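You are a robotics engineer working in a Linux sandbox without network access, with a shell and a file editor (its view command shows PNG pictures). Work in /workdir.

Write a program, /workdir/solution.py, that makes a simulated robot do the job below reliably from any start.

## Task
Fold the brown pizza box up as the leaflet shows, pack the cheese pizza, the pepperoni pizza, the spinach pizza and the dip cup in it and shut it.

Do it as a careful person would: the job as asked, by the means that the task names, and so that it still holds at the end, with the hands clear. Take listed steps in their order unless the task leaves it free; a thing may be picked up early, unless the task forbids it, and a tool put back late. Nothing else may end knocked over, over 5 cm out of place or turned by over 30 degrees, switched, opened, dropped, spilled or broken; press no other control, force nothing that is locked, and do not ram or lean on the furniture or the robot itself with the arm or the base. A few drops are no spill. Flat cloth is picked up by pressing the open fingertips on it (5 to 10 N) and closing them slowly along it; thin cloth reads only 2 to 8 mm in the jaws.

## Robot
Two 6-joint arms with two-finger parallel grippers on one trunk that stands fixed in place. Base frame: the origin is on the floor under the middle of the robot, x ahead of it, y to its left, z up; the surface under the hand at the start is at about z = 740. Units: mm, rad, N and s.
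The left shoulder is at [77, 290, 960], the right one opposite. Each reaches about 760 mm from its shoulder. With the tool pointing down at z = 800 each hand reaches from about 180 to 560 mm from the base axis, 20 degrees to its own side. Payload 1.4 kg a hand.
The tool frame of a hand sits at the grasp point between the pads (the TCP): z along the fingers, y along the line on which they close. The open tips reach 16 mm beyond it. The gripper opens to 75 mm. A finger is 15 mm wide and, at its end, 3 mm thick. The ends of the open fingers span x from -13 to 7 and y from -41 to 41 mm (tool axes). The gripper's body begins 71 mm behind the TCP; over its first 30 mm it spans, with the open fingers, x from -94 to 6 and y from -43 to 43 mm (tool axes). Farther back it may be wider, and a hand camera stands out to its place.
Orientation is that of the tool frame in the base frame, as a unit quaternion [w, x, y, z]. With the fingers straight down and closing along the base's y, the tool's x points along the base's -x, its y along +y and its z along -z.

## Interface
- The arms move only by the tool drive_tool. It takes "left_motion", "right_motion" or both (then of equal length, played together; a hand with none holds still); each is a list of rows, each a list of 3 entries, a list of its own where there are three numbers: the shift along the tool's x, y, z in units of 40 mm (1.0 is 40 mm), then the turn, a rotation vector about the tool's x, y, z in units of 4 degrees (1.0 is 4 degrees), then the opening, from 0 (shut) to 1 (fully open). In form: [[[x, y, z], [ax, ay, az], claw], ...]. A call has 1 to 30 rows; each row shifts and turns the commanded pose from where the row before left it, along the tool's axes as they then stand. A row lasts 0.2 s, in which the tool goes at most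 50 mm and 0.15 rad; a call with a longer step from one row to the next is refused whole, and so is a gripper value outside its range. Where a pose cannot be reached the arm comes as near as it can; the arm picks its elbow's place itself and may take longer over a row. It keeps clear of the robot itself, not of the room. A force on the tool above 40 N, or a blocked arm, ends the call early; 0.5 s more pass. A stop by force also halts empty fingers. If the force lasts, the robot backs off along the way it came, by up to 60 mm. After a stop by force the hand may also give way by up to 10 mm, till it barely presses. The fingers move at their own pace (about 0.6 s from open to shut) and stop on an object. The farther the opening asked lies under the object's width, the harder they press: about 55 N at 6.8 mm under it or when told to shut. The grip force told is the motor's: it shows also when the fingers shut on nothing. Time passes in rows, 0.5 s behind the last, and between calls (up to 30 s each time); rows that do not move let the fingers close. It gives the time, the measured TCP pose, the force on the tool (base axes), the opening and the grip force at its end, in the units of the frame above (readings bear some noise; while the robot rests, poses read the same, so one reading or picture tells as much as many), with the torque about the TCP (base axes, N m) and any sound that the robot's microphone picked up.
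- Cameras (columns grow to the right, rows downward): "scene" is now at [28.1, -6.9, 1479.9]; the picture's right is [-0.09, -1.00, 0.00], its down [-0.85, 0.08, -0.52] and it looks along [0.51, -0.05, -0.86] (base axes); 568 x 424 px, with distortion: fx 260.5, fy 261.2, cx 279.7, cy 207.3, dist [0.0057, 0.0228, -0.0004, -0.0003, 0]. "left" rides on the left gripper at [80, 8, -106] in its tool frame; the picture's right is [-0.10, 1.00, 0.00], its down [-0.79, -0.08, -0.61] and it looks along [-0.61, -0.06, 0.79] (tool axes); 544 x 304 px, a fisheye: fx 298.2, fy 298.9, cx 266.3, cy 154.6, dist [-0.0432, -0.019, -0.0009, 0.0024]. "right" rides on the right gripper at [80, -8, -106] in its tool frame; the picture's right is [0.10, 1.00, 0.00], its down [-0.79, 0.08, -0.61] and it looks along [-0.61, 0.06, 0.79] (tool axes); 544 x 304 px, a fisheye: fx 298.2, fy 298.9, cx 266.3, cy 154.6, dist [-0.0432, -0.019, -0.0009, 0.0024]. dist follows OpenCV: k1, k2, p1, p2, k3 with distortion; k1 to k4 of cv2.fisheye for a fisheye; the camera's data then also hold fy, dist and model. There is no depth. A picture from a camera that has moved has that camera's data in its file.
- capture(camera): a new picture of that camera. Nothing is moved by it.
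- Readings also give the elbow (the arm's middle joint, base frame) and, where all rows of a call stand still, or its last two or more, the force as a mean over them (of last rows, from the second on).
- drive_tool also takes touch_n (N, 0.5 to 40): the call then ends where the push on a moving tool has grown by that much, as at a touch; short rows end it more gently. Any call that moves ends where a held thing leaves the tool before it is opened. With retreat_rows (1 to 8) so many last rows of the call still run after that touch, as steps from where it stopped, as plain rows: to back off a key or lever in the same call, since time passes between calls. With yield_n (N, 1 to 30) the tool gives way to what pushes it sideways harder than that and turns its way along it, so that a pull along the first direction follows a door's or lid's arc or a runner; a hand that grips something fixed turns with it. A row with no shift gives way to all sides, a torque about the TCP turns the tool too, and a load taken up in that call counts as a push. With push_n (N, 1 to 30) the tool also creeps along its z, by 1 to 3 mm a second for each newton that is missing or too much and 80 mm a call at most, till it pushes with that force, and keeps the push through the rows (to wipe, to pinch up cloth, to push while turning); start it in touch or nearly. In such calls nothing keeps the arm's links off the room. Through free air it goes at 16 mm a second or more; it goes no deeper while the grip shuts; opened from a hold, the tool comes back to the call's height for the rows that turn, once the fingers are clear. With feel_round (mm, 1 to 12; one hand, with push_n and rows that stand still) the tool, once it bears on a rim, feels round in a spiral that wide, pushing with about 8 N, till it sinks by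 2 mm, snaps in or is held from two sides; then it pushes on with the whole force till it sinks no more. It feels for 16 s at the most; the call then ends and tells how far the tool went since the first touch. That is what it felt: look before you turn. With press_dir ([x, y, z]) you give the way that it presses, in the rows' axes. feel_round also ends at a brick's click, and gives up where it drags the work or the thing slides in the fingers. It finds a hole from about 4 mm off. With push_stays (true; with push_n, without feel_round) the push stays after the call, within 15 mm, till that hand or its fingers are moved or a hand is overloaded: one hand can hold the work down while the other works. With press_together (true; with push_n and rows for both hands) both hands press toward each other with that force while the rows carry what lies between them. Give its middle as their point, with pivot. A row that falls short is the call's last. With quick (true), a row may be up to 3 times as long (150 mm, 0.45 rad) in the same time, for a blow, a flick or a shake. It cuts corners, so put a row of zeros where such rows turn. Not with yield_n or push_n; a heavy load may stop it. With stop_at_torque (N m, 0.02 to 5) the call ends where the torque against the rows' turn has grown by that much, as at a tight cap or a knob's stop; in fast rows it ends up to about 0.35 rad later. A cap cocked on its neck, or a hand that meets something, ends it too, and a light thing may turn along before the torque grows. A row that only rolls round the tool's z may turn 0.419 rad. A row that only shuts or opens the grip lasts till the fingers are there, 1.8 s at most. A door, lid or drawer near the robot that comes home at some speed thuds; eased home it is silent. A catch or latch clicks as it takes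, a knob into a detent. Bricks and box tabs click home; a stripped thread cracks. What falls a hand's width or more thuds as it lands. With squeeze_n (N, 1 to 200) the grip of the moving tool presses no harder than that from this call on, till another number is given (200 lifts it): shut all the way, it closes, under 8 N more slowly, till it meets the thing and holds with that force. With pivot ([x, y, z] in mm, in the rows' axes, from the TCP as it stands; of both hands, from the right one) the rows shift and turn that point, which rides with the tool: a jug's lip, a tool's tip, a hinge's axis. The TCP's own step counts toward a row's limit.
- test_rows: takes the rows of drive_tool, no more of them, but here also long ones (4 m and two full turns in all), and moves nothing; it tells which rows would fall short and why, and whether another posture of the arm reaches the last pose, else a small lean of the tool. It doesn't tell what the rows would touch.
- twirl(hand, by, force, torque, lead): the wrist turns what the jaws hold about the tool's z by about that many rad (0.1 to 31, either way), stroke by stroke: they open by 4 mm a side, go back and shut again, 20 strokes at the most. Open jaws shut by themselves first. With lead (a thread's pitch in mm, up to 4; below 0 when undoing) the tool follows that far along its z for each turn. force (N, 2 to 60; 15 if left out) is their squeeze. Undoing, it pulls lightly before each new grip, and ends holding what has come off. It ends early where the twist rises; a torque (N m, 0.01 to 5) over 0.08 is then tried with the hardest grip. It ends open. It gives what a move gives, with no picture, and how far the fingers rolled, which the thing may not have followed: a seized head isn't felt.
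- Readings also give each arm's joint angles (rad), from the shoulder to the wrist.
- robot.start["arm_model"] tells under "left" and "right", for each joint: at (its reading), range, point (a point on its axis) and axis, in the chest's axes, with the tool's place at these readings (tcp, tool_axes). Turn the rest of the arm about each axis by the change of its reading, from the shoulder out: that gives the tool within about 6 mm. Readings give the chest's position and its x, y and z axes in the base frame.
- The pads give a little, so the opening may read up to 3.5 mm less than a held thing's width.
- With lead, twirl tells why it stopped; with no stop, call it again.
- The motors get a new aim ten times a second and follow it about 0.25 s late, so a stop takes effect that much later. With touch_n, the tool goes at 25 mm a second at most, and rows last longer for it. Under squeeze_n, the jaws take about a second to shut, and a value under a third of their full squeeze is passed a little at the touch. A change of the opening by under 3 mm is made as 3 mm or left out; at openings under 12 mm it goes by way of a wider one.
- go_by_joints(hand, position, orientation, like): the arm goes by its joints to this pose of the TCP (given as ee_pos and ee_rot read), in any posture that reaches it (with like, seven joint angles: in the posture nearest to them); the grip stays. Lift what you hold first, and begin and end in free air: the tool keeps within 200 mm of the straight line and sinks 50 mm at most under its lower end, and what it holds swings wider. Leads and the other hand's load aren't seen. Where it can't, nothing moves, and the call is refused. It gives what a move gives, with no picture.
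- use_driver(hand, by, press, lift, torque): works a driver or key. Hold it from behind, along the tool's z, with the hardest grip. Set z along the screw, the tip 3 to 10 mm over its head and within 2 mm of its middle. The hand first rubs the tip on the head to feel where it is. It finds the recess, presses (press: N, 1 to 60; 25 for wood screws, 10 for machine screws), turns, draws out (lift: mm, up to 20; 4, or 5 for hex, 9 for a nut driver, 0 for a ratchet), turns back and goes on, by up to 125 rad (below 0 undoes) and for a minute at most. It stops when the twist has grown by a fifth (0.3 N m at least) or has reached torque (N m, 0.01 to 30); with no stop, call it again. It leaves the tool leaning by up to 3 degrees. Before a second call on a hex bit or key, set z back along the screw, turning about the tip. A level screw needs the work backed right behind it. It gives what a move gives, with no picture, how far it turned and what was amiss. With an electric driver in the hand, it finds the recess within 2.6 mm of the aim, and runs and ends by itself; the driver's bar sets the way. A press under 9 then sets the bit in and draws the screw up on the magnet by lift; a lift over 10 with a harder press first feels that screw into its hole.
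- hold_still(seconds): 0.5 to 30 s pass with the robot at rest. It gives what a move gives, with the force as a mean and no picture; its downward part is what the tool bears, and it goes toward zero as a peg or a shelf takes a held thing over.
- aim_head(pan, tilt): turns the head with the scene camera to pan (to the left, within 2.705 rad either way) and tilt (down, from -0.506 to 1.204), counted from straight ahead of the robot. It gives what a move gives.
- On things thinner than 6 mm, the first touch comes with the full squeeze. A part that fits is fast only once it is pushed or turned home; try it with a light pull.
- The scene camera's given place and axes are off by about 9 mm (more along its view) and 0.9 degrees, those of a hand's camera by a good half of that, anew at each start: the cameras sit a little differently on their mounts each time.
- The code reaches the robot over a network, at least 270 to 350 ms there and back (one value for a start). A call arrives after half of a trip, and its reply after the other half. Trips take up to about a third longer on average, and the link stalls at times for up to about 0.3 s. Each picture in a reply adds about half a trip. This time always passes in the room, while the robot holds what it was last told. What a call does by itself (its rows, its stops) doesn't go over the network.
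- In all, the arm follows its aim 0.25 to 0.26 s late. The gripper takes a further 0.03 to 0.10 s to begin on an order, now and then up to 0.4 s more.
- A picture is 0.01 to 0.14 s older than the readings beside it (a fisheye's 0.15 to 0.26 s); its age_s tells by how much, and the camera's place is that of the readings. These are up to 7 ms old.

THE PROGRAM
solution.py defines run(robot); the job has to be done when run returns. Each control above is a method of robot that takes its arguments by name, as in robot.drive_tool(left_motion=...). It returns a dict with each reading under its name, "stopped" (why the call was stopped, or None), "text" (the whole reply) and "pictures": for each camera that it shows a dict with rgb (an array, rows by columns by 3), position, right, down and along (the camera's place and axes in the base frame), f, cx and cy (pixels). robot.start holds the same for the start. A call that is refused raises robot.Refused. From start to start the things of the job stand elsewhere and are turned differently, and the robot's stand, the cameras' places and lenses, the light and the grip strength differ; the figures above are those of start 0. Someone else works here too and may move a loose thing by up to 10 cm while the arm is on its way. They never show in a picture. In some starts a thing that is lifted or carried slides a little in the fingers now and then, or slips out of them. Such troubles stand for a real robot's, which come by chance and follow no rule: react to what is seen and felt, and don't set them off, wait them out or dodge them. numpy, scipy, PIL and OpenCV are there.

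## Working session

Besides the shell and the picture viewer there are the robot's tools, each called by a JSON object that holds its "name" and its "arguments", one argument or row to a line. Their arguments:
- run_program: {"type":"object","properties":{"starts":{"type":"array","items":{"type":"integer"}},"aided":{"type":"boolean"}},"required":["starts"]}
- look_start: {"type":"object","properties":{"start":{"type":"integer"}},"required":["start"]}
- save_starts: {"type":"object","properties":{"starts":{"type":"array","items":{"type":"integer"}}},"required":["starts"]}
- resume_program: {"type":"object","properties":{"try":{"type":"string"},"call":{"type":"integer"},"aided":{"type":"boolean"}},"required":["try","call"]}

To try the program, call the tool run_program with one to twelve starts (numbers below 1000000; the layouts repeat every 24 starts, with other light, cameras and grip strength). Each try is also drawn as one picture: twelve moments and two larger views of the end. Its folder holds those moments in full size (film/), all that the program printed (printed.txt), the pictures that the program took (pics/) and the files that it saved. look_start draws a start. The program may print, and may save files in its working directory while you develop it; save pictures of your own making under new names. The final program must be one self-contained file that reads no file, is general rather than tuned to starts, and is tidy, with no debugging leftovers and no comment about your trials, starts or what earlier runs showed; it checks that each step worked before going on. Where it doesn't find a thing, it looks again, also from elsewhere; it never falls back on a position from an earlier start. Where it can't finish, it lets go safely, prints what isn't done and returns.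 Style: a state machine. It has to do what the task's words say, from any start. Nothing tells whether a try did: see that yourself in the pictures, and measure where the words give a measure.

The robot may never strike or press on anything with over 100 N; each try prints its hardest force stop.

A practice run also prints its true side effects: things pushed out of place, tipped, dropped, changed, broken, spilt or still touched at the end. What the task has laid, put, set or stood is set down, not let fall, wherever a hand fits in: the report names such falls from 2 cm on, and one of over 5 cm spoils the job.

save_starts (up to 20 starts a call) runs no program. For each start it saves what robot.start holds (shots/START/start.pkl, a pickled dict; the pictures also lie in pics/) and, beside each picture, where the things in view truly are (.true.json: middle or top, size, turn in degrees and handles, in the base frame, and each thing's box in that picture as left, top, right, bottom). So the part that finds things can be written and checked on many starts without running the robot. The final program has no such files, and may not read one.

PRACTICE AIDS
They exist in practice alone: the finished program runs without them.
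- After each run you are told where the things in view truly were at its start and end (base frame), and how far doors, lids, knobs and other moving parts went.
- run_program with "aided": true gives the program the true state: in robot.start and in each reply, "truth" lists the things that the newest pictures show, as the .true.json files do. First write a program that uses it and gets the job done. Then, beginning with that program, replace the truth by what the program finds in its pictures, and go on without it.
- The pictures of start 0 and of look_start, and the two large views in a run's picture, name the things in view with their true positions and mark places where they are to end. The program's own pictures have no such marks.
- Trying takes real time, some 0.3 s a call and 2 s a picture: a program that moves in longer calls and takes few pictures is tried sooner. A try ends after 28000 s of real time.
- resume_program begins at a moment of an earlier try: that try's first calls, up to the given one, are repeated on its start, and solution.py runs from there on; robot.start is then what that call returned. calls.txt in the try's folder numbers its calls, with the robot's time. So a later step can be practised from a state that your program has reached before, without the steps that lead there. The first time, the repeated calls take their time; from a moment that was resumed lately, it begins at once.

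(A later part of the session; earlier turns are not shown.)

```bash
cd /workdir; cat src/d_wares.py src/e_rig.py
```

```text
# ---------------------------------------------------------------- the things to be packed

CIRCLE = rot(Z, np.arange(0, 360, 7.5))[:, :, 0]


def colours(view, points):
    """Redness, whiteness and brightness (all logarithmic) that a view shows at these points."""
    red, green, blue = np.moveaxis(np.log(sample(view.rgb, view.project(points)) + 12., dtype=np.float32), -1, 0)
    return np.array([red - green, blue - np.maximum(red, green), green])


@dataclass(frozen=True)
class Thing:
    """A round thing with a disc of colour on its top: a pizza's sauce, or the cup's white lid. Its middle tells the kinds apart."""
    name: str
    width: float
    height: float
    disc: float         # the disc's radius
    level: float        # its height over the foot
    colour: tuple       # weights of redness, whiteness and brightness that set it off from what is round it
    middle: tuple       # redness and brightness of its middle, beyond those of its rim

    def tint(self, shown):
        return np.tensordot(self.colour, shown, 1)


THINGS = (Thing('cheese pizza', 55, 17, 22.3, 15, (1, -.4, 0), (-.2, .45)),
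          Thing('pepperoni pizza', 55, 17, 22.3, 15, (1, -.4, 0), (.25, -.2)),
          Thing('spinach pizza', 55, 17, 22.3, 15, (1, -.4, 0), (-.36, .1)),
          Thing('dip cup', 46, 20, 23, 20, (0, .4, .4), (-.15, .5)))


def sight(view):
    """Where a view shows the things' discs, as far as it does."""
    cell, found, rows = 2.5, {}, []
    grid = np.stack(np.meshgrid(np.arange(180, 900, cell), np.arange(-780, 780, cell), [TABLE + 25], indexing='ij'), -1)[:, :, 0]
    shown = np.array([cv2.GaussianBlur(part, (0, 0), .7) for part in colours(view, grid)])

    def ring(image, radius):
        return np.array([np.roll(image, step, (0, 1)) for step in (CIRCLE[::3, :2] * radius / cell).round().astype(int)])

    def least(values):
        return values.mean(0) - .7 * values.std(0)

    red, white, bright = shown
    sauce, lid = THINGS[0].tint(shown), THINGS[3].tint(shown)
    pizzas = np.minimum(least(ring(sauce, 19.5) - ring(sauce, 27)), least(ring(red, 21)) - .27)
    cups = np.minimum(least(ring(lid, 17) - ring(lid, 31)), least(ring(white, 14)) + .45)
    for kinds, score in ((THINGS[:3], pizzas), (THINGS[3:], cups)):
        score = score * view.shows(grid, 8)
        peaks = np.argwhere((score == cv2.dilate(score, np.ones((17, 17)))) & (score > .0))
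        for at in sorted(map(tuple, peaks), key=lambda at: -score[at])[:6]:
            around = colours(view, grid[at] + V(6, 9, 12, 25, 26, 27)[:, None, None] * CIRCLE).mean(2)[[0, 2]]
            middle = around[:, :3].mean(1) - around[:, 3:].mean(1)
            thing = min(kinds, key=lambda thing: norm(middle - thing.middle))
            rows.append((thing.name, grid[at], score[at], norm(middle - thing.middle)))
    return rows


# ---------------------------------------------------------------- the robot

@dataclass(frozen=True)
class Aim:
    """Where a point of the tool is truly to be, how the tool is to stand, its opening, the force that the point is to exert
    and the most that the jaws may press. A springy force is one that goes with the card's stiffness."""
    point: np.ndarray
    R: np.ndarray
    grip: float = 0.
    tip: np.ndarray = field(default_factory=TIPS.copy)
    force: np.ndarray = field(default_factory=V(0, 0, 0).copy)
    squeeze: float = 25.
    springy: bool = False

    def but(self, **changes):
        return replace(self, **changes)

    def shifted(self, by, **changes):
        return replace(self, point=self.point + by, **changes)

    def by_tip(self, tip):
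        """The same pose, told by another point of the tool."""
        return replace(self, point=self.point + self.R @ (tip - self.tip), tip=tip)

    def towards(self, other, share):
        mix = lambda a, b: a + (b - a) * share
        return Aim(mix(self.point, other.point), rotmat(rotvec(other.R @ self.R.T) * share) @ self.R, mix(self.grip, other.grip),
                   mix(self.tip, other.tip), mix(self.force, other.force), other.squeeze, other.springy)


class Hand:
    """One arm with what is known of its errors: joints (6, degrees), place (3) and the camera's turn on its mount (3)."""

    def __init__(self, name, start):
        self.name = name
        self.arm = Arm(1 if name == 'left' else -1)
        self.errors = np.zeros(12)
        self.read(start)
        view, (p, R) = View(start['pictures'][name]), self.arm.pose(self.q)
        self.mount = R.T @ (view.p - p), R.T @ view.R
        self.shift = np.zeros(3)
        self.sent, self.aim = self.q, self.now(grip=1.)

    def read(self, reply):
        if self.name + '_ee_pos' in reply:
            R = Rotation.from_quat(np.roll(reply[self.name + '_ee_rot'], -1)).as_matrix()
            self.q = self.arm.joints(V(*reply[self.name + '_ee_pos']), R)
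            self.force, self.width = V(*reply[self.name + '_force']), reply[self.name + '_width']

    def true_pose(self, q):
        p, R = self.arm.pose(q + np.radians(self.errors[:6]))
        return p + self.errors[6:9], R

    def now(self, tip=TIPS, grip=None):
        """Where the hand truly is."""
        p, R = self.true_pose(self.q)
        return Aim(p + R @ tip, R, self.aim.grip if grip is None else grip, tip)

    def joints(self, point, R, tip):
        """The readings at which the tool truly stands so."""
        return self.arm.joints(point - R @ tip - self.errors[6:9], R) - np.radians(self.errors[:6])

    def command(self, aim):
        """The joints to ask for: beyond the aim by as much as they give way under its force."""
        q = self.joints(aim.point, aim.R, aim.tip)
        return q + aim.force @ self.arm.jacobian(q, aim.point)[:3] / 1000 / STIFFNESS

    def load(self):
        """The force that the steered point exerts, from how far the joints give way."""
        friction = V(.5, 1.5, 1.2, .14, .12, .07)
        levers = self.arm.jacobian(self.q, self.now(self.aim.tip).point)[:3].T / 1000
        return np.linalg.lstsq(levers / friction[:, None], STIFFNESS * (self.sent - self.q) / friction, rcond=None)[0]

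    def balls(self, q, grip, table):
        """The balls of GUARD, where the robot takes them to be, or those of another table, where they truly are."""
        if table is GUARD:
            return self.arm.balls(q, grip, table)
        centres, radii = self.arm.balls(q + np.radians(self.errors[:6]), grip, table)
        return centres + self.errors[6:9], radii

    def sweep(self, aims):
        """What the robot keeps clear for this hand through these aims."""
        balls = [self.balls(q, aim.grip, GUARD) for aim in aims for q in (self.command(aim), self.joints(aim.point, aim.R, aim.tip))]
        return np.array([centres for centres, _ in balls]), balls[0][1]

    def place_camera(self, view):
        """Sets a view of this hand where its camera truly is; gives how it depends on the errors."""
        q = self.arm.joints(*self.carrier(view))
        p, R = self.true_pose(q)
        R = R @ rotmat(np.radians(self.errors[9:]))
        view.p, view.R = p + R @ (self.mount[0] + self.shift), R @ self.mount[1]
        by_joints = self.arm.jacobian(q, view.p) * np.repeat([np.pi / 180, 1], 3)[:, None]
        return np.c_[by_joints, np.eye(6, 3), np.r_[np.radians(np.cross(R.T, view.p - p).T), R]]

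    def carrier(self, view):
        """The pose that the tool read when a view was taken."""
        R = view.given[1] @ self.mount[1].T
        return view.given[0] - R @ self.mount[0], R

    def camera_shift(self, view):
        view.p, view.R = view.given
        shift = view.camera_shift(*self.carrier(view))
        self.place_camera(view)
        return shift


class Rig:
    """Moves the hands and takes pictures. Each picture of the box refines, in one Kalman filter, the errors of both arms (12 each),
    those of the scene camera (6) and the box's place (3)."""

    def __init__(self, robot):
        self.robot = robot
        self.hands = [Hand(name, robot.start) for name in HANDS]
        self.scene_errors = np.zeros(6)
        self.doubt = np.diag(np.r_[np.tile([.7, 1, 1.2, 2.5, 2.5, 2.5, 7, 6, 4, .4, .4, .4], 2), 7, 7, 10, .6, .6, .6, 0, 0, 0] ** 2)
        self.box, self.clicks = None, 0
        self.table_edge, self.leaflet_edge = 200., 600.

    def other(self, hand):
        return self.hands[1 - self.hands.index(hand)]

    def note(self, reply):
        for hand in self.hands:
            hand.read(reply)
        self.clicks += str(reply.get('heard')).count('click')
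        return reply

    # Motion

    def play(self, paths, still=0, carries=False, **options):
        """Plays equally long lists of (joints, opening), one for each hand that moves. The robot stops where card that lay
        between the fingers leaves them; that matters only to a hand that carries."""
        if min(slack(q) for path in paths.values() for q, _ in path) < -21:
            raise Trouble('a pose is out of reach')
        rows, steps = {hand: [] for hand in paths}, []
        for index, step in enumerate(zip(*(path + path[-1:] * still for path in paths.values()))):
            ends = [hand.arm.pose(np.array([hand.sent, q])) for hand, (q, _) in zip(paths, step)]
            n = int(max(max(norm(p[1] - p[0]) / 45, norm(rotvec(R[0].T @ R[1])) / .14) for p, R in ends)) + 1
            steps += [index] * n
            for hand, (q, grip) in zip(paths, step):
                p, R = hand.arm.pose(np.linspace(hand.sent, q, n + 1))
                rows[hand] += [[(R[k].T @ (p[k + 1] - p[k]) / 40).round(9).tolist(), (np.degrees(rotvec(R[k].T @ R[k + 1])) / 4).round(9).tolist(),
                                float(np.clip(grip, 0, 1))] for k in range(n)]
                hand.sent = q
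        for first in range(0, len(steps), 30):
            reply = self.note(self.robot.drive_tool(**{hand.name + '_motion': part[first:first + 30] for hand, part in rows.items()}, **options))
            if reply['stopped'] or 'short' in reply['text']:
                for hand in paths:
                    hand.sent, hand.aim = hand.q, hand.now(grip=hand.width / 75)
                row = re.search(r'row (\d+).*held thing', reply['stopped'] or '')
                if carries or not row:
                    raise Trouble(f'a move ended early: {reply["stopped"] or reply["text"]}')
                say('goes on after', reply['stopped'])
                rest = {hand: path[min(steps[first + int(row[1]) - 1], len(path) - 1):] for hand, path in paths.items()}
                return self.play(rest, still, **options)

    def follow(self, plans, speed=20., still=1, **options):
        """Takes each hand along straight lines through its aims; speed is in mm a row."""
        paths, last = {hand: [] for hand in plans}, {hand: hand.aim.by_tip(aims[0].tip) for hand, aims in plans.items()}
        for step in zip(*plans.values()):
            n = int(max(max(norm(b.point - a.point) / speed, norm(rotvec(a.R.T @ b.R)) / .12, norm(b.force - a.force) / 4)
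                        for a, b in zip(last.values(), step)) - 1e-6) + 1
            for hand, goal in zip(plans, step):
                aims = [last[hand].towards(goal, (k + 1) / n) for k in range(n)]
                paths[hand] += [(hand.command(aim), aim.grip) for aim in aims]
                last[hand] = goal
        self.play(paths, still, **options)
        for hand, aim in last.items():
            hand.aim = aim

    def move(self, hand, *aims, **options):
        self.follow({hand: aims}, **options)

    def wait(self, seconds):
        self.note(self.robot.hold_still(seconds=seconds))

    def clearance(self, hand, q, grip, panels=None):
        """The least gap of the hand, but for its fingertips, to the robot's body, the table, the leaflet and the panels' balls."""
        centres, radii = hull = hand.balls(q, grip, HULL)
        x, height = centres[..., 0], centres[..., 2] - TABLE
        leaflet = np.maximum(self.leaflet_edge + .2 * height - x, height - 300)
        gaps = np.minimum(body_gap(hand.arm.balls(q, grip, GUARD[:19])) - 8, (np.minimum(height, leaflet) - radii).min(-1))
        if panels is not None:
            gaps = np.minimum(gaps, gap(hull, panels))
        return np.where(slack(q) > 1, gaps, -999)

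    def rise(self, hand, aim, height):
        """Joints on the way from an aim up to that height of the fingertips, drawing in where reach ends."""
        climb = max(height - aim.by_tip(TIPS).point[2], 0)
        inward, way, drawn = unit((hand.arm.base - aim.point) * [1, 1, 0]), [], 0
        for up in np.linspace(0, climb, int(climb / 25) + 2):
            while slack(q := hand.joints(aim.point + up * Z + drawn * inward, aim.R, aim.tip)) < 1 and drawn < min(up, 120):
                drawn += 3
            way.append(q)
        return way

    def route(self, hand, goal):
        """The joints of a way through free air to the goal, the index at which the opening changes, and its least gap."""
        other, side, best = self.other(hand), hand.arm.side, (None, 0, -np.inf)
        beside, panels = other.balls(other.sent, other.aim.grip, GUARD), self.box and self.box.balls()
        for height, swing in sorted(itertools.product((50, 80, 115, 160, 220, 290), (0, .15, .3, .5)), key=lambda way: way[0] + 400 * way[1]):
            up, down = self.rise(hand, hand.aim, TABLE + height), self.rise(hand, goal, TABLE + height)
            ends = [q + np.eye(6)[0] * side * np.clip(.8 - side * q[0], 0, swing) for q in (up[-1], down[-1])]
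            across = np.r_[np.linspace(up[-1], ends[0], 5), np.linspace(*ends, 24)[1:-1], np.linspace(ends[1], down[-1], 5)]
            if not np.isfinite(across).all():
                continue
            tips = hand.balls(across, goal.grip, ENDS)
            least = min(self.clearance(hand, across, goal.grip, panels).min(), tips[0][..., 2].min() - TABLE - 30,
                        gap(tips, panels).min() - 4 if panels else np.inf,
                        gap(hand.balls(np.r_[across, down], goal.grip, GUARD), beside).min() - 14,
                        gap(hand.balls(np.array(up[1:]), hand.aim.grip, GUARD), beside).min() - 10)
            if least > best[2] + 1:
                best = np.r_[up, across[1:-1], down[::-1]], len(up), least
            if least > 8:
                break
        return best

    def travel(self, hand, goal, **options):
        """Goes up, across and down to the goal, gently at both ends."""
        way, turn, least = self.route(hand, goal)
        if least < -3:
            raise Trouble(f'no free way for the {hand.name} hand')
        p, R = hand.arm.pose(way)
        lengths = np.maximum(norm(np.diff(p, axis=0)) / 40, norm(rotvec(R[1:] @ R[:-1].transpose(0, 2, 1))) / .13)
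        marks = np.r_[0, np.cumsum(lengths + 1e-6)]
        n = int(marks[-1]) + 4
        steps = np.minimum(np.minimum(np.arange(1, n + 1) / 2, np.arange(n, 0, -1) / 4), 1)
        path = [(V(*(np.interp(at, marks, joint) for joint in way.T)), hand.aim.grip if at < marks[turn - 1] - 1e-3 else goal.grip)
                for at in np.cumsum(steps) / steps.sum() * marks[-1]]
        self.play({hand: path}, still=2, **options)
        hand.aim = goal

    def park(self, hand, afresh=False):
        """Takes a hand out to its side; afresh also makes the robot's command and this one agree again."""
        goal = Aim(V(300, 550 * hand.arm.side, 940), frame(-Z, -X), 1.)
        if norm(hand.aim.point - goal.point) > 25:
            self.travel(hand, goal)
        if afresh:
            hand.sent = hand.command(goal)
            p, R = hand.arm.pose(hand.sent)
            self.note(self.robot.go_by_joints(hand=hand.name, position=p.tolist(), orientation=np.roll(Rotation.from_matrix(R).as_quat(), 1).tolist()))

    # Pictures

    def view(self, hand=None):
        """A new picture from a hand, or from the scene camera, with how its place depends on the filter's state."""
        name = hand.name if hand else 'scene'
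        view = View(self.note(self.robot.capture(camera=name))['pictures'][name])
        view.depends = np.zeros((6, len(self.doubt)))
        if hand:
            first = 12 * self.hands.index(hand)
            view.given = view.p, view.R
            view.depends[:, first:first + 12] = hand.place_camera(view)
        else:
            view.p, view.R = view.p + self.scene_errors[:3], rotmat(np.radians(self.scene_errors[3:])) @ view.R
            view.depends[:, 24:30] = np.eye(6)
        view.noise = np.diag(np.repeat([1.2, .3] if hand else [3, .3], 3) ** 2)
        return view

    def unsettle(self, mm, degrees):
        """Notes that the box may have moved by about so much."""
        self.doubt[30:, 30:] += np.diag(V(mm, mm, degrees) ** 2)

    def fit(self, view, free=(), skip=(), least=.6):
        """Refines the state, and the free creases, by a view of the box. Tells whether the box is there as thought."""
        H = view.depends.copy()
        H[:3, 30:] = -np.c_[X, Y, np.radians(np.cross(Z, view.p - self.box.centre))]
        H[5, 32] = -1
        expected, box, place = H @ self.doubt @ H.T + view.noise, self.box.folded({}), (view.p, view.R)
        far = 2.5 * view.f[0] * (np.sqrt(expected[0, 0] + expected[1, 1]) / (view.p[2] - TABLE) + np.radians(np.sqrt(expected[5, 5])) / 2)
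        share, move, left = view.register(box, expected, free, skip, [r for r in (48, 32, 20, 12, 7, 4, 3) if r <= max(far, 7)])
        view.share = share
        if share < least:
            view.p, view.R = place
            return False
        self.box = box
        self.correct(H, expected, move, left)
        turn = rot(Z, self.box.yaw - box.yaw)
        view.p, view.R = self.box.centre + turn @ (view.p - box.centre), turn @ view.R
        return True

    def felt(self, hand, height):
        """Refines the state by a touch of the steered point at a known height."""
        point, H, first = hand.now(hand.aim.tip).point, np.zeros((1, len(self.doubt))), 12 * self.hands.index(hand)
        H[0, first:first + 9] = *np.radians(hand.arm.jacobian(hand.q, point)[2]), *Z
        if abs(height - point[2]) < 6:
            self.correct(H, H @ self.doubt @ H.T + 1, V(height - point[2]), 0)

    def correct(self, H, expected, found, left):
        gain = self.doubt @ H.T @ np.linalg.inv(expected)
        change = gain @ found
        self.doubt = self.doubt - gain @ (expected - left) @ gain.T
        for hand, part in zip(self.hands, (change[:12], change[12:24])):
            q = hand.joints(hand.aim.point, hand.aim.R, hand.aim.tip)
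            hand.errors = hand.errors + part
            p, R = hand.true_pose(q)
            hand.aim = hand.aim.but(point=p + R @ hand.aim.tip, R=R)
        self.scene_errors = self.scene_errors + change[24:30]
        self.box = self.box.moved(*(self.box.centre[:2] + change[30:32]), self.box.yaw + change[32])
```

```bash
cd /workdir; cat src/f_hands.py
```

```text
# ---------------------------------------------------------------- what the hands do

def leanings(tilts, ways=8, rolls=8):
    """Tool axes that lean from plumb by each of these tilts, all ways round and in all rolls, and the tilt of each."""
    circle = lambda n: rot(Z, np.arange(n) * 360 / n)[:, :, 0]
    pairs = [(rot(axis, tilt) @ plumb(way), tilt) for tilt in tilts for axis in circle(ways if tilt else 1) for way in circle(rolls)]
    return tuple(np.array(part) for part in zip(*pairs))


class Crease:
    """The crease of a panel, across from a point of its free edge."""
    SPRING = .026    # N mm for each degree that it is bent from its rest and each mm of its length

    def __init__(self, box, name, spot):
        _, at, out, _ = PANELS[name]
        flat = box.folded({name: 0})
        self.name, self.width = name, (spot - at) @ out
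        self.foot = flat.place(name, spot - out * self.width)
        self.out, self.up = flat.ways(name)
        self.length = np.ptp(PANELS[name][3] @ np.cross(out, Z)[:2])
        self.rest = box.angles[name]

    def along(self, angle):
        return self.out * np.cos(np.radians(angle)) + self.up * np.sin(np.radians(angle))

    def normal(self, angle):
        return self.along(angle + 90)

    def at(self, angle, radius, behind=0.):
        return self.foot + self.along(angle) * radius - self.normal(angle) * behind

    def moment(self, angle):
        """What it takes to bend it so far: it springs, and beyond a limit it also takes a set."""
        return self.SPRING * self.length * np.clip(angle - self.rest, 0, .4 * angle + 7)

    def scoop(self, sign, lean, end, hangs):
        """Strokes by which the outer finger of the open hand takes a panel up and bends it over. A panel that lies on the table is
        first pried up by friction on its edge, so that the finger can get under it."""
        def aim(angle, under, push, shift=0 * Z, bears=1):
            grip = np.interp(angle, (55, 100), (1, .45))
            tip = V(4, 37.5 * grip * sign, 16)
            point = self.at(angle, self.width) - np.interp(angle, (35, 90), (under, 12)) * Z
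            point = point if angle < 90 else self.at(angle, self.width - np.interp(angle, (90, 120), (12, 16)), 1.5)
            level = np.interp(angle, (35, 60, 120, 145, 170), (push, *bend * V(1, 1, .55, .1)))
            level *= np.clip((angle - self.rest + 10) / 50, 0, 1) if self.rest > 30 else 1
            force = Z * np.interp(angle, (0, 10, 45, 100, 130, 170), (3, 8, 7, 0, -.9 * bend, -1.6 * bend)) - self.out * level
            force = force * bears if point[2] > TABLE + .5 or hangs else V(*force[:2] * bears, -7)
            return Aim(point + shift, rot(self.out, lean) @ plumb(self.out, sign * Y, tip), grip, tip, force, springy=angle > 65)

        strokes, start, bend = [], max(self.rest, 0), 1.8 * self.length / self.width
        if start < 6 and not hangs:
            strokes = [[aim(0, 1.5, 0, 8 * self.out, 0)], [aim(0, 1.5, 6), aim(0, 1.5, 20)],
                       [aim(angle, 1.5, 20) for angle in range(5, 31, 5)] + [aim(25, 1.5, 10), aim(20, 1.5, 4), aim(18, 1.5, 0, 10 * self.out, 0)]]
            start = 9
        under = 8 if hangs else min(1.5 + self.width * np.sin(np.radians(start)), 12)
        marks = [start] + [mark for mark in (40, 76, 96, 114, 132, 150) if start + 15 < mark < end - 8] + [end]
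        arcs = [[aim(angle, under, 10) for angle in np.linspace(a, b, int((b - a) / 6) + 2)[1:]] for a, b in zip(marks, marks[1:])]
        back = np.linspace(end, .6 * end - 18, 6)
        return [*strokes, [aim(start, under, 0, (8 + start / 10) * self.out, 0)], [aim(start, under, 10)], *arcs,
                [aim(angle, 12, 0, bears=max(1 - k / 3, 0)) for k, angle in enumerate(back)] + [aim(back[-1], 12, 0, 5 * self.out + 25 * Z, 0)]]

    def roll(self, sign, lean, end, rest):
        """Strokes by which a hand pinches an upright ear from above and rolls it round its crease."""
        down = np.cross(self.out, self.up) * -np.sign(np.cross(self.out, self.up)[2])

        def aim(angle, grip=0.):
            return Aim(self.at(angle, 38) + 19 * down, rot(self.normal(angle), lean) @ frame(down, sign * self.along(angle)), grip)

        return [[aim(self.rest, .45)], [aim(self.rest)], [aim(angle) for angle in np.linspace(self.rest, end, 20)[1:]],
                [aim(angle) for angle in np.linspace(end, rest, 8)] + [aim(rest, .3), aim(rest, .3).shifted(-35 * down)]]


class Front(Crease):
    """The front wall, the wall top and the inner wall, which roll up together. The curl is the sum of the upper two creases."""
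    SPRING, INNER = .04, 44.2

    def __init__(self, box, x):
        super().__init__(box, 'front wall', V(x, -144.5, 0))
        self.curl = box.angles['wall top'] + box.angles['inner wall']

    def touch(self, wall, curl, radius, behind=0.):
        """A point of the inner wall, and the force there that holds all three creases so."""
        top = 3.5 * self.along(wall + np.clip(curl - 10, curl / 2, 96))
        knee = self.at(wall, self.width) + top
        point = knee + top + radius * self.along(wall + curl) - behind * self.normal(wall + curl)
        levers = np.cross(np.cross(self.out, self.up), [point - self.foot, point - knee])
        moments = self.moment(wall), np.interp(curl - self.curl, (0, 24, 100), (0, 170, 250))
        return point, levers.T @ np.linalg.solve(levers @ levers.T + 30 * np.eye(2), moments)

    def scoop(self, sign, lean):
        """Strokes by which the outer finger of the open hand pries the edge up, gets under it and bends all three creases."""
        def aim(wall, curl, under, push, shift=0 * Z, bears=1):
            grip = np.interp(wall + curl, (70, 130), (1, .45))
            tip = V(4, 37.5 * grip * sign, 16)
            point, force = self.touch(wall, curl, self.INNER) if wall + curl < 90 else self.touch(wall, curl, self.INNER - 12, 1.5)
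            force = force - np.interp(wall, (20, 50), (push, 0)) * unit(point - self.foot) + np.interp(wall, (30, 55), (5, 0)) * Z
            point = point - np.interp(wall + curl, (40, 89, 90), (under, max(under, 12 * (under > 2)), 0)) * Z
            force = force * bears if point[2] > TABLE + .5 else V(*force[:2] * bears, -7)
            return Aim(point + shift, rot(self.out, lean) @ plumb(self.out, sign * Y, tip), grip, tip, force)

        strokes, wall, curl = [], self.rest, self.curl
        if wall < 5:
            beside, grasp = aim(0, 0, 1.5, 0, 8 * self.out, 0), [aim(0, 0, 1.5, 11)]
            pry = lambda *pairs: [aim(0, 0, 1.5, 7)] + [aim(a, .9 * a, 1.5, push) for a, push in pairs]
            strokes = [[beside], grasp, pry((2, 5), (4, 5), (7, 5), (4, 4), (2, 2)) + [aim(1, 1, 1.5, 0, 3 * self.out, 0), beside], grasp,
                       pry(*((a, 5) for a in (2, 4, 7, 10, 14, 18, 22, 26, 30)), (22, 3), (15, 1)) + [aim(12, 8, 1.5, 0, 6 * self.out, 0)]]
            wall, curl = 8, 2
        way = [(a, np.interp(a, (wall, 45, 90), (curl, max(curl, 36), 66))) for a in np.arange(90, wall + 2, -5)[::-1]] + [(90, c) for c in range(72, 103, 6)]
        arc = [aim(a, c, 12, 2) for a, c in way]
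        back = [aim(a, c, 12, 0, bears=max(1 - k / 4, 0)) for k, (a, c) in enumerate(np.linspace(way[-1], (45, 42), 7))]
        return [*strokes, [aim(wall, curl, 12, 0, 9 * self.out, 0)], [aim(wall, curl, 12, 3)], arc[:5], arc[5:-6], arc[-6:], back + [back[-1].shifted(8 * self.out + 25 * Z)]]

    def tuck(self, sign, lean):
        """Strokes by which one finger curls the inner wall over and down, while the other comes to bear on the front wall's top.
        The jaws shut aslant, which lifts the inner wall, so that its tabs slide over the floor and do not jam."""
        corner = self.at(90, self.width + .5, 1.5)

        def aim(wall, curl, behind=1.5):
            point, force = self.touch(wall, curl, 33, behind)
            R = rot(np.cross(Z, self.out), -np.interp(curl, (80, 130), (0, 17))) @ rot(self.out, lean) @ plumb(np.cross(self.out, Z) * sign)
            grip = (54 if curl <= 90 else (point - corner) @ R[:, 1] * sign + np.interp(curl, (115, 145), (14, 0))) / 75
            tip = V(4, (37.5 * grip + np.interp(wall + curl, (150, 180), (3, 0))) * sign, 16)
            force = force if curl < 100 else -np.interp(curl, (120, 145), (1, 4)) * self.out - np.interp(curl, (125, 145), (8, 13)) * Z
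            return Aim(point, R, grip, tip, force)

        way = [(a, np.interp(a, (self.rest, 90), (self.curl, max(self.curl, 78)))) for a in np.linspace(self.rest, 90, 9)]
        last = aim(90, 155).by_tip(TIPS).but(force=-4 * self.out - 6 * Z, squeeze=45)
        shut = last.shifted(7 * sign * -last.R[:, 1], grip=0., force=-5 * self.out - 12 * Z)
        seated = shut.shifted(4 * self.out + Z, R=rot(np.cross(self.out, Z), 10) @ shut.R, force=-3 * self.out - 18 * Z)
        away = seated.but(grip=.5, force=0 * Z)
        return [[aim(*way[0], 14).but(force=0 * Z)], [aim(*pair) for pair in way], [aim(90, c) for c in range(int(way[-1][1]) + 6, 121, 6)],
                [aim(90, c) for c in range(125, 156, 5)], [last, last.towards(shut, .5)] + [shut] * 8, [seated] * 4,
                [seated.but(squeeze=13)] * 6, [seated.but(squeeze=8)] * 6, [away] * 3 + [away.shifted(-38 * away.R[:, 2])]]


class Lid(Crease):
    """The back wall and the lid, which rise together, and the flap at their end. The slope is the sum of the first two creases."""
    LENGTH, FLAP = 183.3, 39.3

    def __init__(self, box):
        super().__init__(box, 'back wall', V(0, 144.4, 0))
        self.slope, self.flap = self.rest + box.angles['lid'], box.angles['flap']
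        self.hinge = np.cross(self.out, Z)

    def touch(self, wall, slope, radius, behind=0.):
        return self.at(wall, self.width) + radius * self.along(slope) - behind * self.normal(slope)

    def push(self, sign, lean, wall, slope, radius, tilt, grip=0., off=0.):
        """The aim of a hand whose leading finger pushes on the lid's outside."""
        R = rot(self.out, lean) @ rot(self.hinge, -tilt) @ plumb(self.out, sign * Y)
        force = self.normal(slope) * np.interp(slope, (self.slope, 115, 180), (0, 170, 230)) / radius
        return Aim(self.touch(wall, slope, radius, 2 + off), R, grip, V(2, -sign * (37.5 * grip + 2), 16), force)

    def lift(self, sign, lean):
        """Strokes by which a hand lifts the lid by its flap, so that it stays off the table, then gets under it
        and brings the back wall upright."""
        def pinch(slope, grip=0., off=0.):
            along = self.along(slope + self.flap)
            R = rot(self.normal(slope + self.flap), lean) @ frame(-along, sign * self.hinge)
            return Aim(self.touch(.4 * slope, slope, self.LENGTH) + (self.FLAP - 17 + off) * along, R, grip, squeeze=14)

        def aim(slope):
            radius, tilt = np.interp(slope, (55, 100), (163, 55)), np.interp(slope, (30, 70), (38, 62))
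            under = (self.LENGTH - radius) * np.tan(np.radians(max(102 - tilt - slope, 0)))
            return self.push(self.roll_of(pinch(0)), 0, np.interp(slope, (0, 70, 115), (0, 42, 90)), slope, radius, tilt, off=min(under, 25))

        start, first = max(self.slope, 0), aim(11).but(force=0 * Z)
        strokes = [[pinch(start, .6, 30), pinch(start, .6)], [pinch(start)] * 4, [pinch(slope) for slope in np.linspace(start, 58, 12)[1:]],
                   [pinch(slope) for slope in (46, 34, 22)] + [pinch(20, .5)] * 2 + [pinch(20, .5, 35)]]
        back = [aim(slope).but(force=0 * Z) for slope in (105, 90, 75)]
        return [*strokes * (self.slope < 14), [first.shifted(60 * self.out + 130 * Z), first.shifted(60 * self.out), first],
                *([aim(slope) for slope in np.linspace(a, b, 7)[1:]] for a, b in ((11, 40), (40, 80), (80, 118))),
                back + [back[-1].shifted(110 * self.out + 50 * Z)]]

    def roll_of(self, aim):
        return np.sign(aim.R[:, 1] @ self.out)

    def lower(self, sign, lean, slope):
        """The aim of an open hand whose one finger pushes the lid over, near its crease, so that the back wall is upright
        before the wings get to the ears. The other finger comes to stand behind the back wall."""
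        tilt = np.interp(slope, (75, 120, 140, 156, 172), (62, 50, 42, 34, 21))
        return self.push(sign, lean, np.interp(slope, (self.slope, 115), (self.rest, 90)), slope, 55, tilt, .88)

    def slope_at(self, point):
        """The lid's slope under a fingertip that pushes on it."""
        lever = point - self.at(90, self.width)
        return np.degrees(np.arctan2(lever @ Z, lever @ self.out) % (2 * np.pi) + 1 / norm(lever))

    def guide(self, before, height, push=0., tilt=-1.):
        """The aim of open fingers whose sides make a steep ramp for the flap's edge, so far before the lid's crease and so high."""
        point = self.foot - before * self.out + (height - CARD / 2) * Z
        return Aim(point, frame(rot(self.hinge, tilt) @ -Z, self.out), .9, V(6, 0, 15), push * self.out)


class Hands(Rig):
    """Looks, presses and folds."""
    AXES, TILTS = leanings((0, 15, 30, 42, 54))

    def stances(self, hand, points, costs, panels, avoid=None, limit=50., grip=0.):
        """The cost and the aim of the best way for the fingertips to stand on one of the points, clear of the panels' balls
        and of the balls to avoid. Open fingers both stand."""
        level = abs(self.AXES[:, 2, 1]) * grip < .01
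        R, tilts = self.AXES[level], self.TILTS[level]
        q = hand.joints(points[:, None], R, TIPS).reshape(-1, 6)
        cost = (costs[:, None] + (tilts / 30) ** 2).ravel() + np.maximum(22 - slack(q), 0) / 8
        order = np.argsort(cost)[:(slack(q) > 6).sum()]
        best = limit, None
        for part in np.array_split(order, len(order) // 200 + 1):
            if not len(part) or cost[part[0]] > best[0]:
                break
            gaps = self.clearance(hand, q[part], grip, panels) + 2
            if avoid is not None:
                gaps = np.minimum(gaps, gap(hand.balls(q[part], grip, GUARD), avoid) - 14)
            total = cost[part] + np.where(gaps > 2, np.maximum(20 - gaps, 0) / 8, np.inf)
            point, axes = divmod(part[total.argmin()], len(R))
            best = min(best, (total.min(), Aim(points[point], R[axes], grip)), key=lambda pair: pair[0])
        return best

    def land(self, hand, aim, depth=15.):
        """Comes down on the surface that lies about at the aim. Tells whether it is there."""
        self.move(hand, aim.shifted(5 * Z), speed=10)
        free = hand.force[2]
        for down in np.arange(1, depth, 1.7):
            self.move(hand, aim.shifted(-down * Z), speed=3)
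            if hand.force[2] > np.clip(free + 3, 4.5, 6):
                self.felt(hand, aim.point[2] - .5)
                return True
        return False

    def press(self, hand, aim, force):
        """Presses the shut fingertips on the card."""
        self.travel(hand, aim.shifted(16 * Z))
        if not self.land(hand, aim):
            raise Trouble('nothing is felt under the fingertips')
        for share in (.6, 1, 1):
            self.move(hand, hand.aim.but(point=V(*hand.aim.point[:2], hand.now().point[2]), force=-Z * force * share), still=2)

    def let_up(self, *hands):
        """Ends a press without dragging the card."""
        self.follow({hand: [hand.aim.shifted(4 * Z, force=0 * Z), hand.aim.shifted(30 * Z, force=0 * Z)] for hand in hands}, speed=9)

    def work(self, hand, aims, **options):
        """Takes a hand through its aims while the other, which presses the card down, bears against it.
        The level part of each force is turned toward that other hand, so that the box does not swing round."""
        holder = self.other(hand)
        press, plans = holder.aim.force[2] * Z, {hand: [], holder: []}
        for aim in aims:
            level, toward = aim.force * [1, 1, 0], unit((holder.aim.point - aim.point) * [1, 1, 0])
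            if not holder.aim.grip and level @ toward > .8 * norm(level) > 0:
                level = toward * (level @ level) / (level @ toward)
            plans[hand].append(aim.but(force=level + aim.force[2] * Z))
            plans[holder].append(holder.aim.but(force=press - .6 * level))
        self.follow(plans, **options)

    def viewpoints(self, hand, targets, distances):
        """Aims from which the hand's camera sees one of the targets just ahead of the open fingers, and their joints."""
        R = self.AXES[self.TILTS < 45][:, None, None]
        offset = hand.mount[0] - TIPS + V(-.44, 0, .9) * V(*distances)[:, None]
        points = np.array(targets)[:, None] - apply(R, offset)
        R = np.broadcast_to(R, (*points.shape, 3)).reshape(-1, 3, 3)
        points = points.reshape(-1, 3)
        q, other = hand.joints(points, R, TIPS), self.other(hand)
        good = np.flatnonzero((slack(q) > 8) & (points[:, 2] > TABLE + 75))
        good = good[(self.clearance(hand, q[good], 1, self.box.balls()) > 25)
                    & (gap(hand.balls(q[good], 1, GUARD), other.balls(other.sent, other.aim.grip, GUARD)) > 25)]
        return [Aim(points[i], R[i], 1.) for i in good], q[good]

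    def look_from(self, hand, aim):
        self.travel(hand, aim)
        self.move(hand, aim, still=2)
        return self.view(hand)

    def calibrate(self, hand, looks=6):
        """Looks at the flat blank from the postures that tell most about the arm's errors."""
        first, shifts, good = 12 * self.hands.index(hand), [], 0
        aims, q = self.viewpoints(hand, [self.box.at(x, y) for x in (-50, 50) for y in (-110, 0, 120, 250)], (230, 290))
        for _ in range(looks + 4):
            doubt = self.doubt[first:first + 6, first:first + 6]
            turns = np.array([hand.arm.jacobian(joints, aim.point) for joints, aim in zip(q, aims)]) * np.repeat([1 / 70, 3], 3)[:, None]
            gain = np.linalg.slogdet(np.eye(6) + turns @ doubt @ turns.transpose(0, 2, 1))[1] - .25 * abs(q - hand.q).max(1)
            choice = gain.argmax()
            view = self.look_from(hand, aims.pop(choice))
            q = np.delete(q, choice, 0)
            shift = hand.camera_shift(view)
            if shift is not None:
                shifts.append(shift)
                hand.shift = np.median(shifts, 0)
                hand.place_camera(view)
            good += self.fit(view)
            if good == looks:
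                return
        raise Trouble(f'the {hand.name} camera does not find the blank')

    def drag(self, goal, spots):
        """Slides the box to the goal with both hands pressed on it, each on one of its flat spots."""
        box, stance, avoid = self.box, {}, None
        way = [box.moved(*(box.centre + (goal.centre - box.centre) * share)[:2], box.yaw + (goal.yaw - box.yaw) * share)
               for share in np.linspace(0, 1, 7)]
        for hand, flat in zip(self.hands[::-box.lid_side], spots):
            ends = np.array([[end.at(x, y, CARD) for x, y in flat] for end in (box, goal)])
            reach = norm((ends - hand.arm.base)[..., :2])
            costs = np.maximum(reach - 430, 0).sum(0) / 40 + np.where(ends[..., 0].min(0) < self.table_edge + 20, 99, 0)
            _, aim = self.stances(hand, ends[0], costs, box.balls(), avoid)
            if aim is None:
                raise Trouble('no place to press on the box')
            spot = (aim.point - box.centre) @ box.axes
            stance[hand] = spot, aim
            avoid = hand.sweep([aim.but(point=step.at(*spot)) for step in way])
        for hand, (_, aim) in stance.items():
            self.press(hand, aim, 10)
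        plans = {}
        for hand, (spot, _) in stance.items():
            points = [hand.aim.point + step.at(*spot) - box.at(*spot) for step in way]
            pulls = 4.3 * unit(np.gradient(points, axis=0))
            plans[hand] = [hand.aim.but(point=point, force=pull - 10 * Z) for point, pull in zip(points, pulls)]
        self.box = goal
        self.unsettle(10, 2.5)
        self.follow(plans, speed=8, still=2)
        for _ in range(2):
            lags = {hand: (aims[-1].point - hand.now().point) * [1, 1, 0] for hand, aims in plans.items()}
            self.follow({hand: [hand.aim.shifted(lag + 4 * unit(lag))] for hand, lag in lags.items()}, speed=6, still=2)
        self.follow({hand: [hand.aim.but(point=hand.now().point, force=-10 * Z)] for hand in plans}, speed=8)
        self.let_up(*self.hands)

    def brace(self, worker, aims, spots, boxes, limit, grip):
        """The cost and the aim of the best press for the other hand while the worker goes through its aims.
        Shut fingertips have to stand in the line of the push."""
        points = np.array([self.box.at(x, y, CARD) for x, y in spots])
        start = max(aims, key=lambda aim: norm(aim.force[:2]))
        off_line = np.degrees(np.arccos(np.clip(unit((points - start.point)[:, :2]) @ unit(start.force[:2]), -1, 1))) * (not grip)
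        costs = (off_line / 16) ** 2 + norm(points - start.point) / 150
        costs[(points[:, 0] < self.table_edge + 15 + 35 * grip) | (off_line > 33)] = np.inf
        panels = np.concatenate([box.balls()[0] for box in boxes]), 2.
        return self.stances(self.other(worker), points, costs, panels, worker.sweep(aims), limit, grip)

    def strain(self, hand, aims):
        """How awkward these aims are for a hand; endless where it cannot go through them."""
        q = np.array([hand.joints(aim.point, aim.R, aim.tip) for aim in aims])
        if slack(q).min() < 2 or min(slack(hand.command(aim)) for aim in aims) < -3:
            return np.inf
        room = min(self.clearance(hand, joints, aim.grip) for joints, aim in zip(q, aims))
        return np.inf if room < -1 else max(20 - slack(q).min(), 0) / 8 + max(6 - room, 0) / 4

    def team(self, options, spots, boxes, grip=0.):
        """Of the options (cost, hand, parts of its aims), the best together with a press of the other hand on one of the spots."""
        best = 20., None
        options = [(cost + self.strain(hand, sum(parts, [])[::2]), hand, parts) for cost, hand, parts in options]
        for cost, hand, parts in sorted(options, key=lambda option: option[0])[:16]:
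            if cost + 1 < best[0]:
                aims = sum((part[::-3] for part in parts), [parts[0][0], parts[0][0].shifted(25 * Z)])
                more, stance = self.brace(hand, aims, spots, boxes, best[0] - cost, grip)
                if stance:
                    best = cost + more, (hand, parts, stance)
        if best[1] is None:
            raise Trouble('the two hands find no room')
        hand, parts, stance = best[1]
        say('team', round(best[0], 1), hand.name, (parts[0][0].point - self.box.centre) @ self.box.axes, parts[0][0].R[:, 2].round(2).tolist(), 'holder', (stance.point - self.box.centre) @ self.box.axes, stance.R[:, 2].round(2).tolist())
        return best[1]

    def leans(self, hand, point):
        """Turns that tilt the tool outward, to reach farther, each with its cost."""
        axis = np.cross(unit((point - hand.arm.base) * [1, 1, 0]), Z)
        return [((tilt / 12) ** 2, rot(axis, tilt)) for tilt in (0, 10, 20)]

    def bend(self, hand, strokes, stance, press, dwell):
        """One hand presses the card down; the other makes its strokes on a panel, and dwells before the last, which lets it go."""
        holder, first, offset, stiffness = self.other(hand), strokes[0][0].but(force=0 * Z), 0 * Z, 1.
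        self.park(hand)
        self.press(holder, stance, press)
        self.travel(hand, first.shifted(22 * Z))
        if strokes[0][0].force[2] < 0 and self.land(hand, first):
            offset = (hand.now(first.tip).point[2] - TABLE) * Z
        for stroke in strokes[:-1]:
            self.work(hand, [aim.shifted(offset, force=aim.force * (stiffness if aim.springy else 1)) for aim in stroke], speed=5, squeeze_n=stroke[-1].squeeze)
            push = hand.aim.force * [1, 1, 0]
            if stroke[-1].springy and norm(push) > 4:
                stiffness = np.clip(stiffness * (hand.load() @ push) / (push @ push), .6, 1.7)
            if PEEK: self.view(hand); show('stroke')
            if (hand.now(hand.aim.tip).point - hand.aim.point) @ unit(push) > 20:
                self.work(hand, [hand.aim.but(force=0 * Z)], speed=10)
                raise Trouble('the finger has slipped off the card')
        if not PEEK: self.view(hand); show('over')
        self.wait(dwell)
        self.work(hand, strokes[-1], speed=10, squeeze_n=strokes[-1][-1].squeeze)
        self.park(hand)
        self.let_up(holder)
        self.unsettle(3, 1)
```

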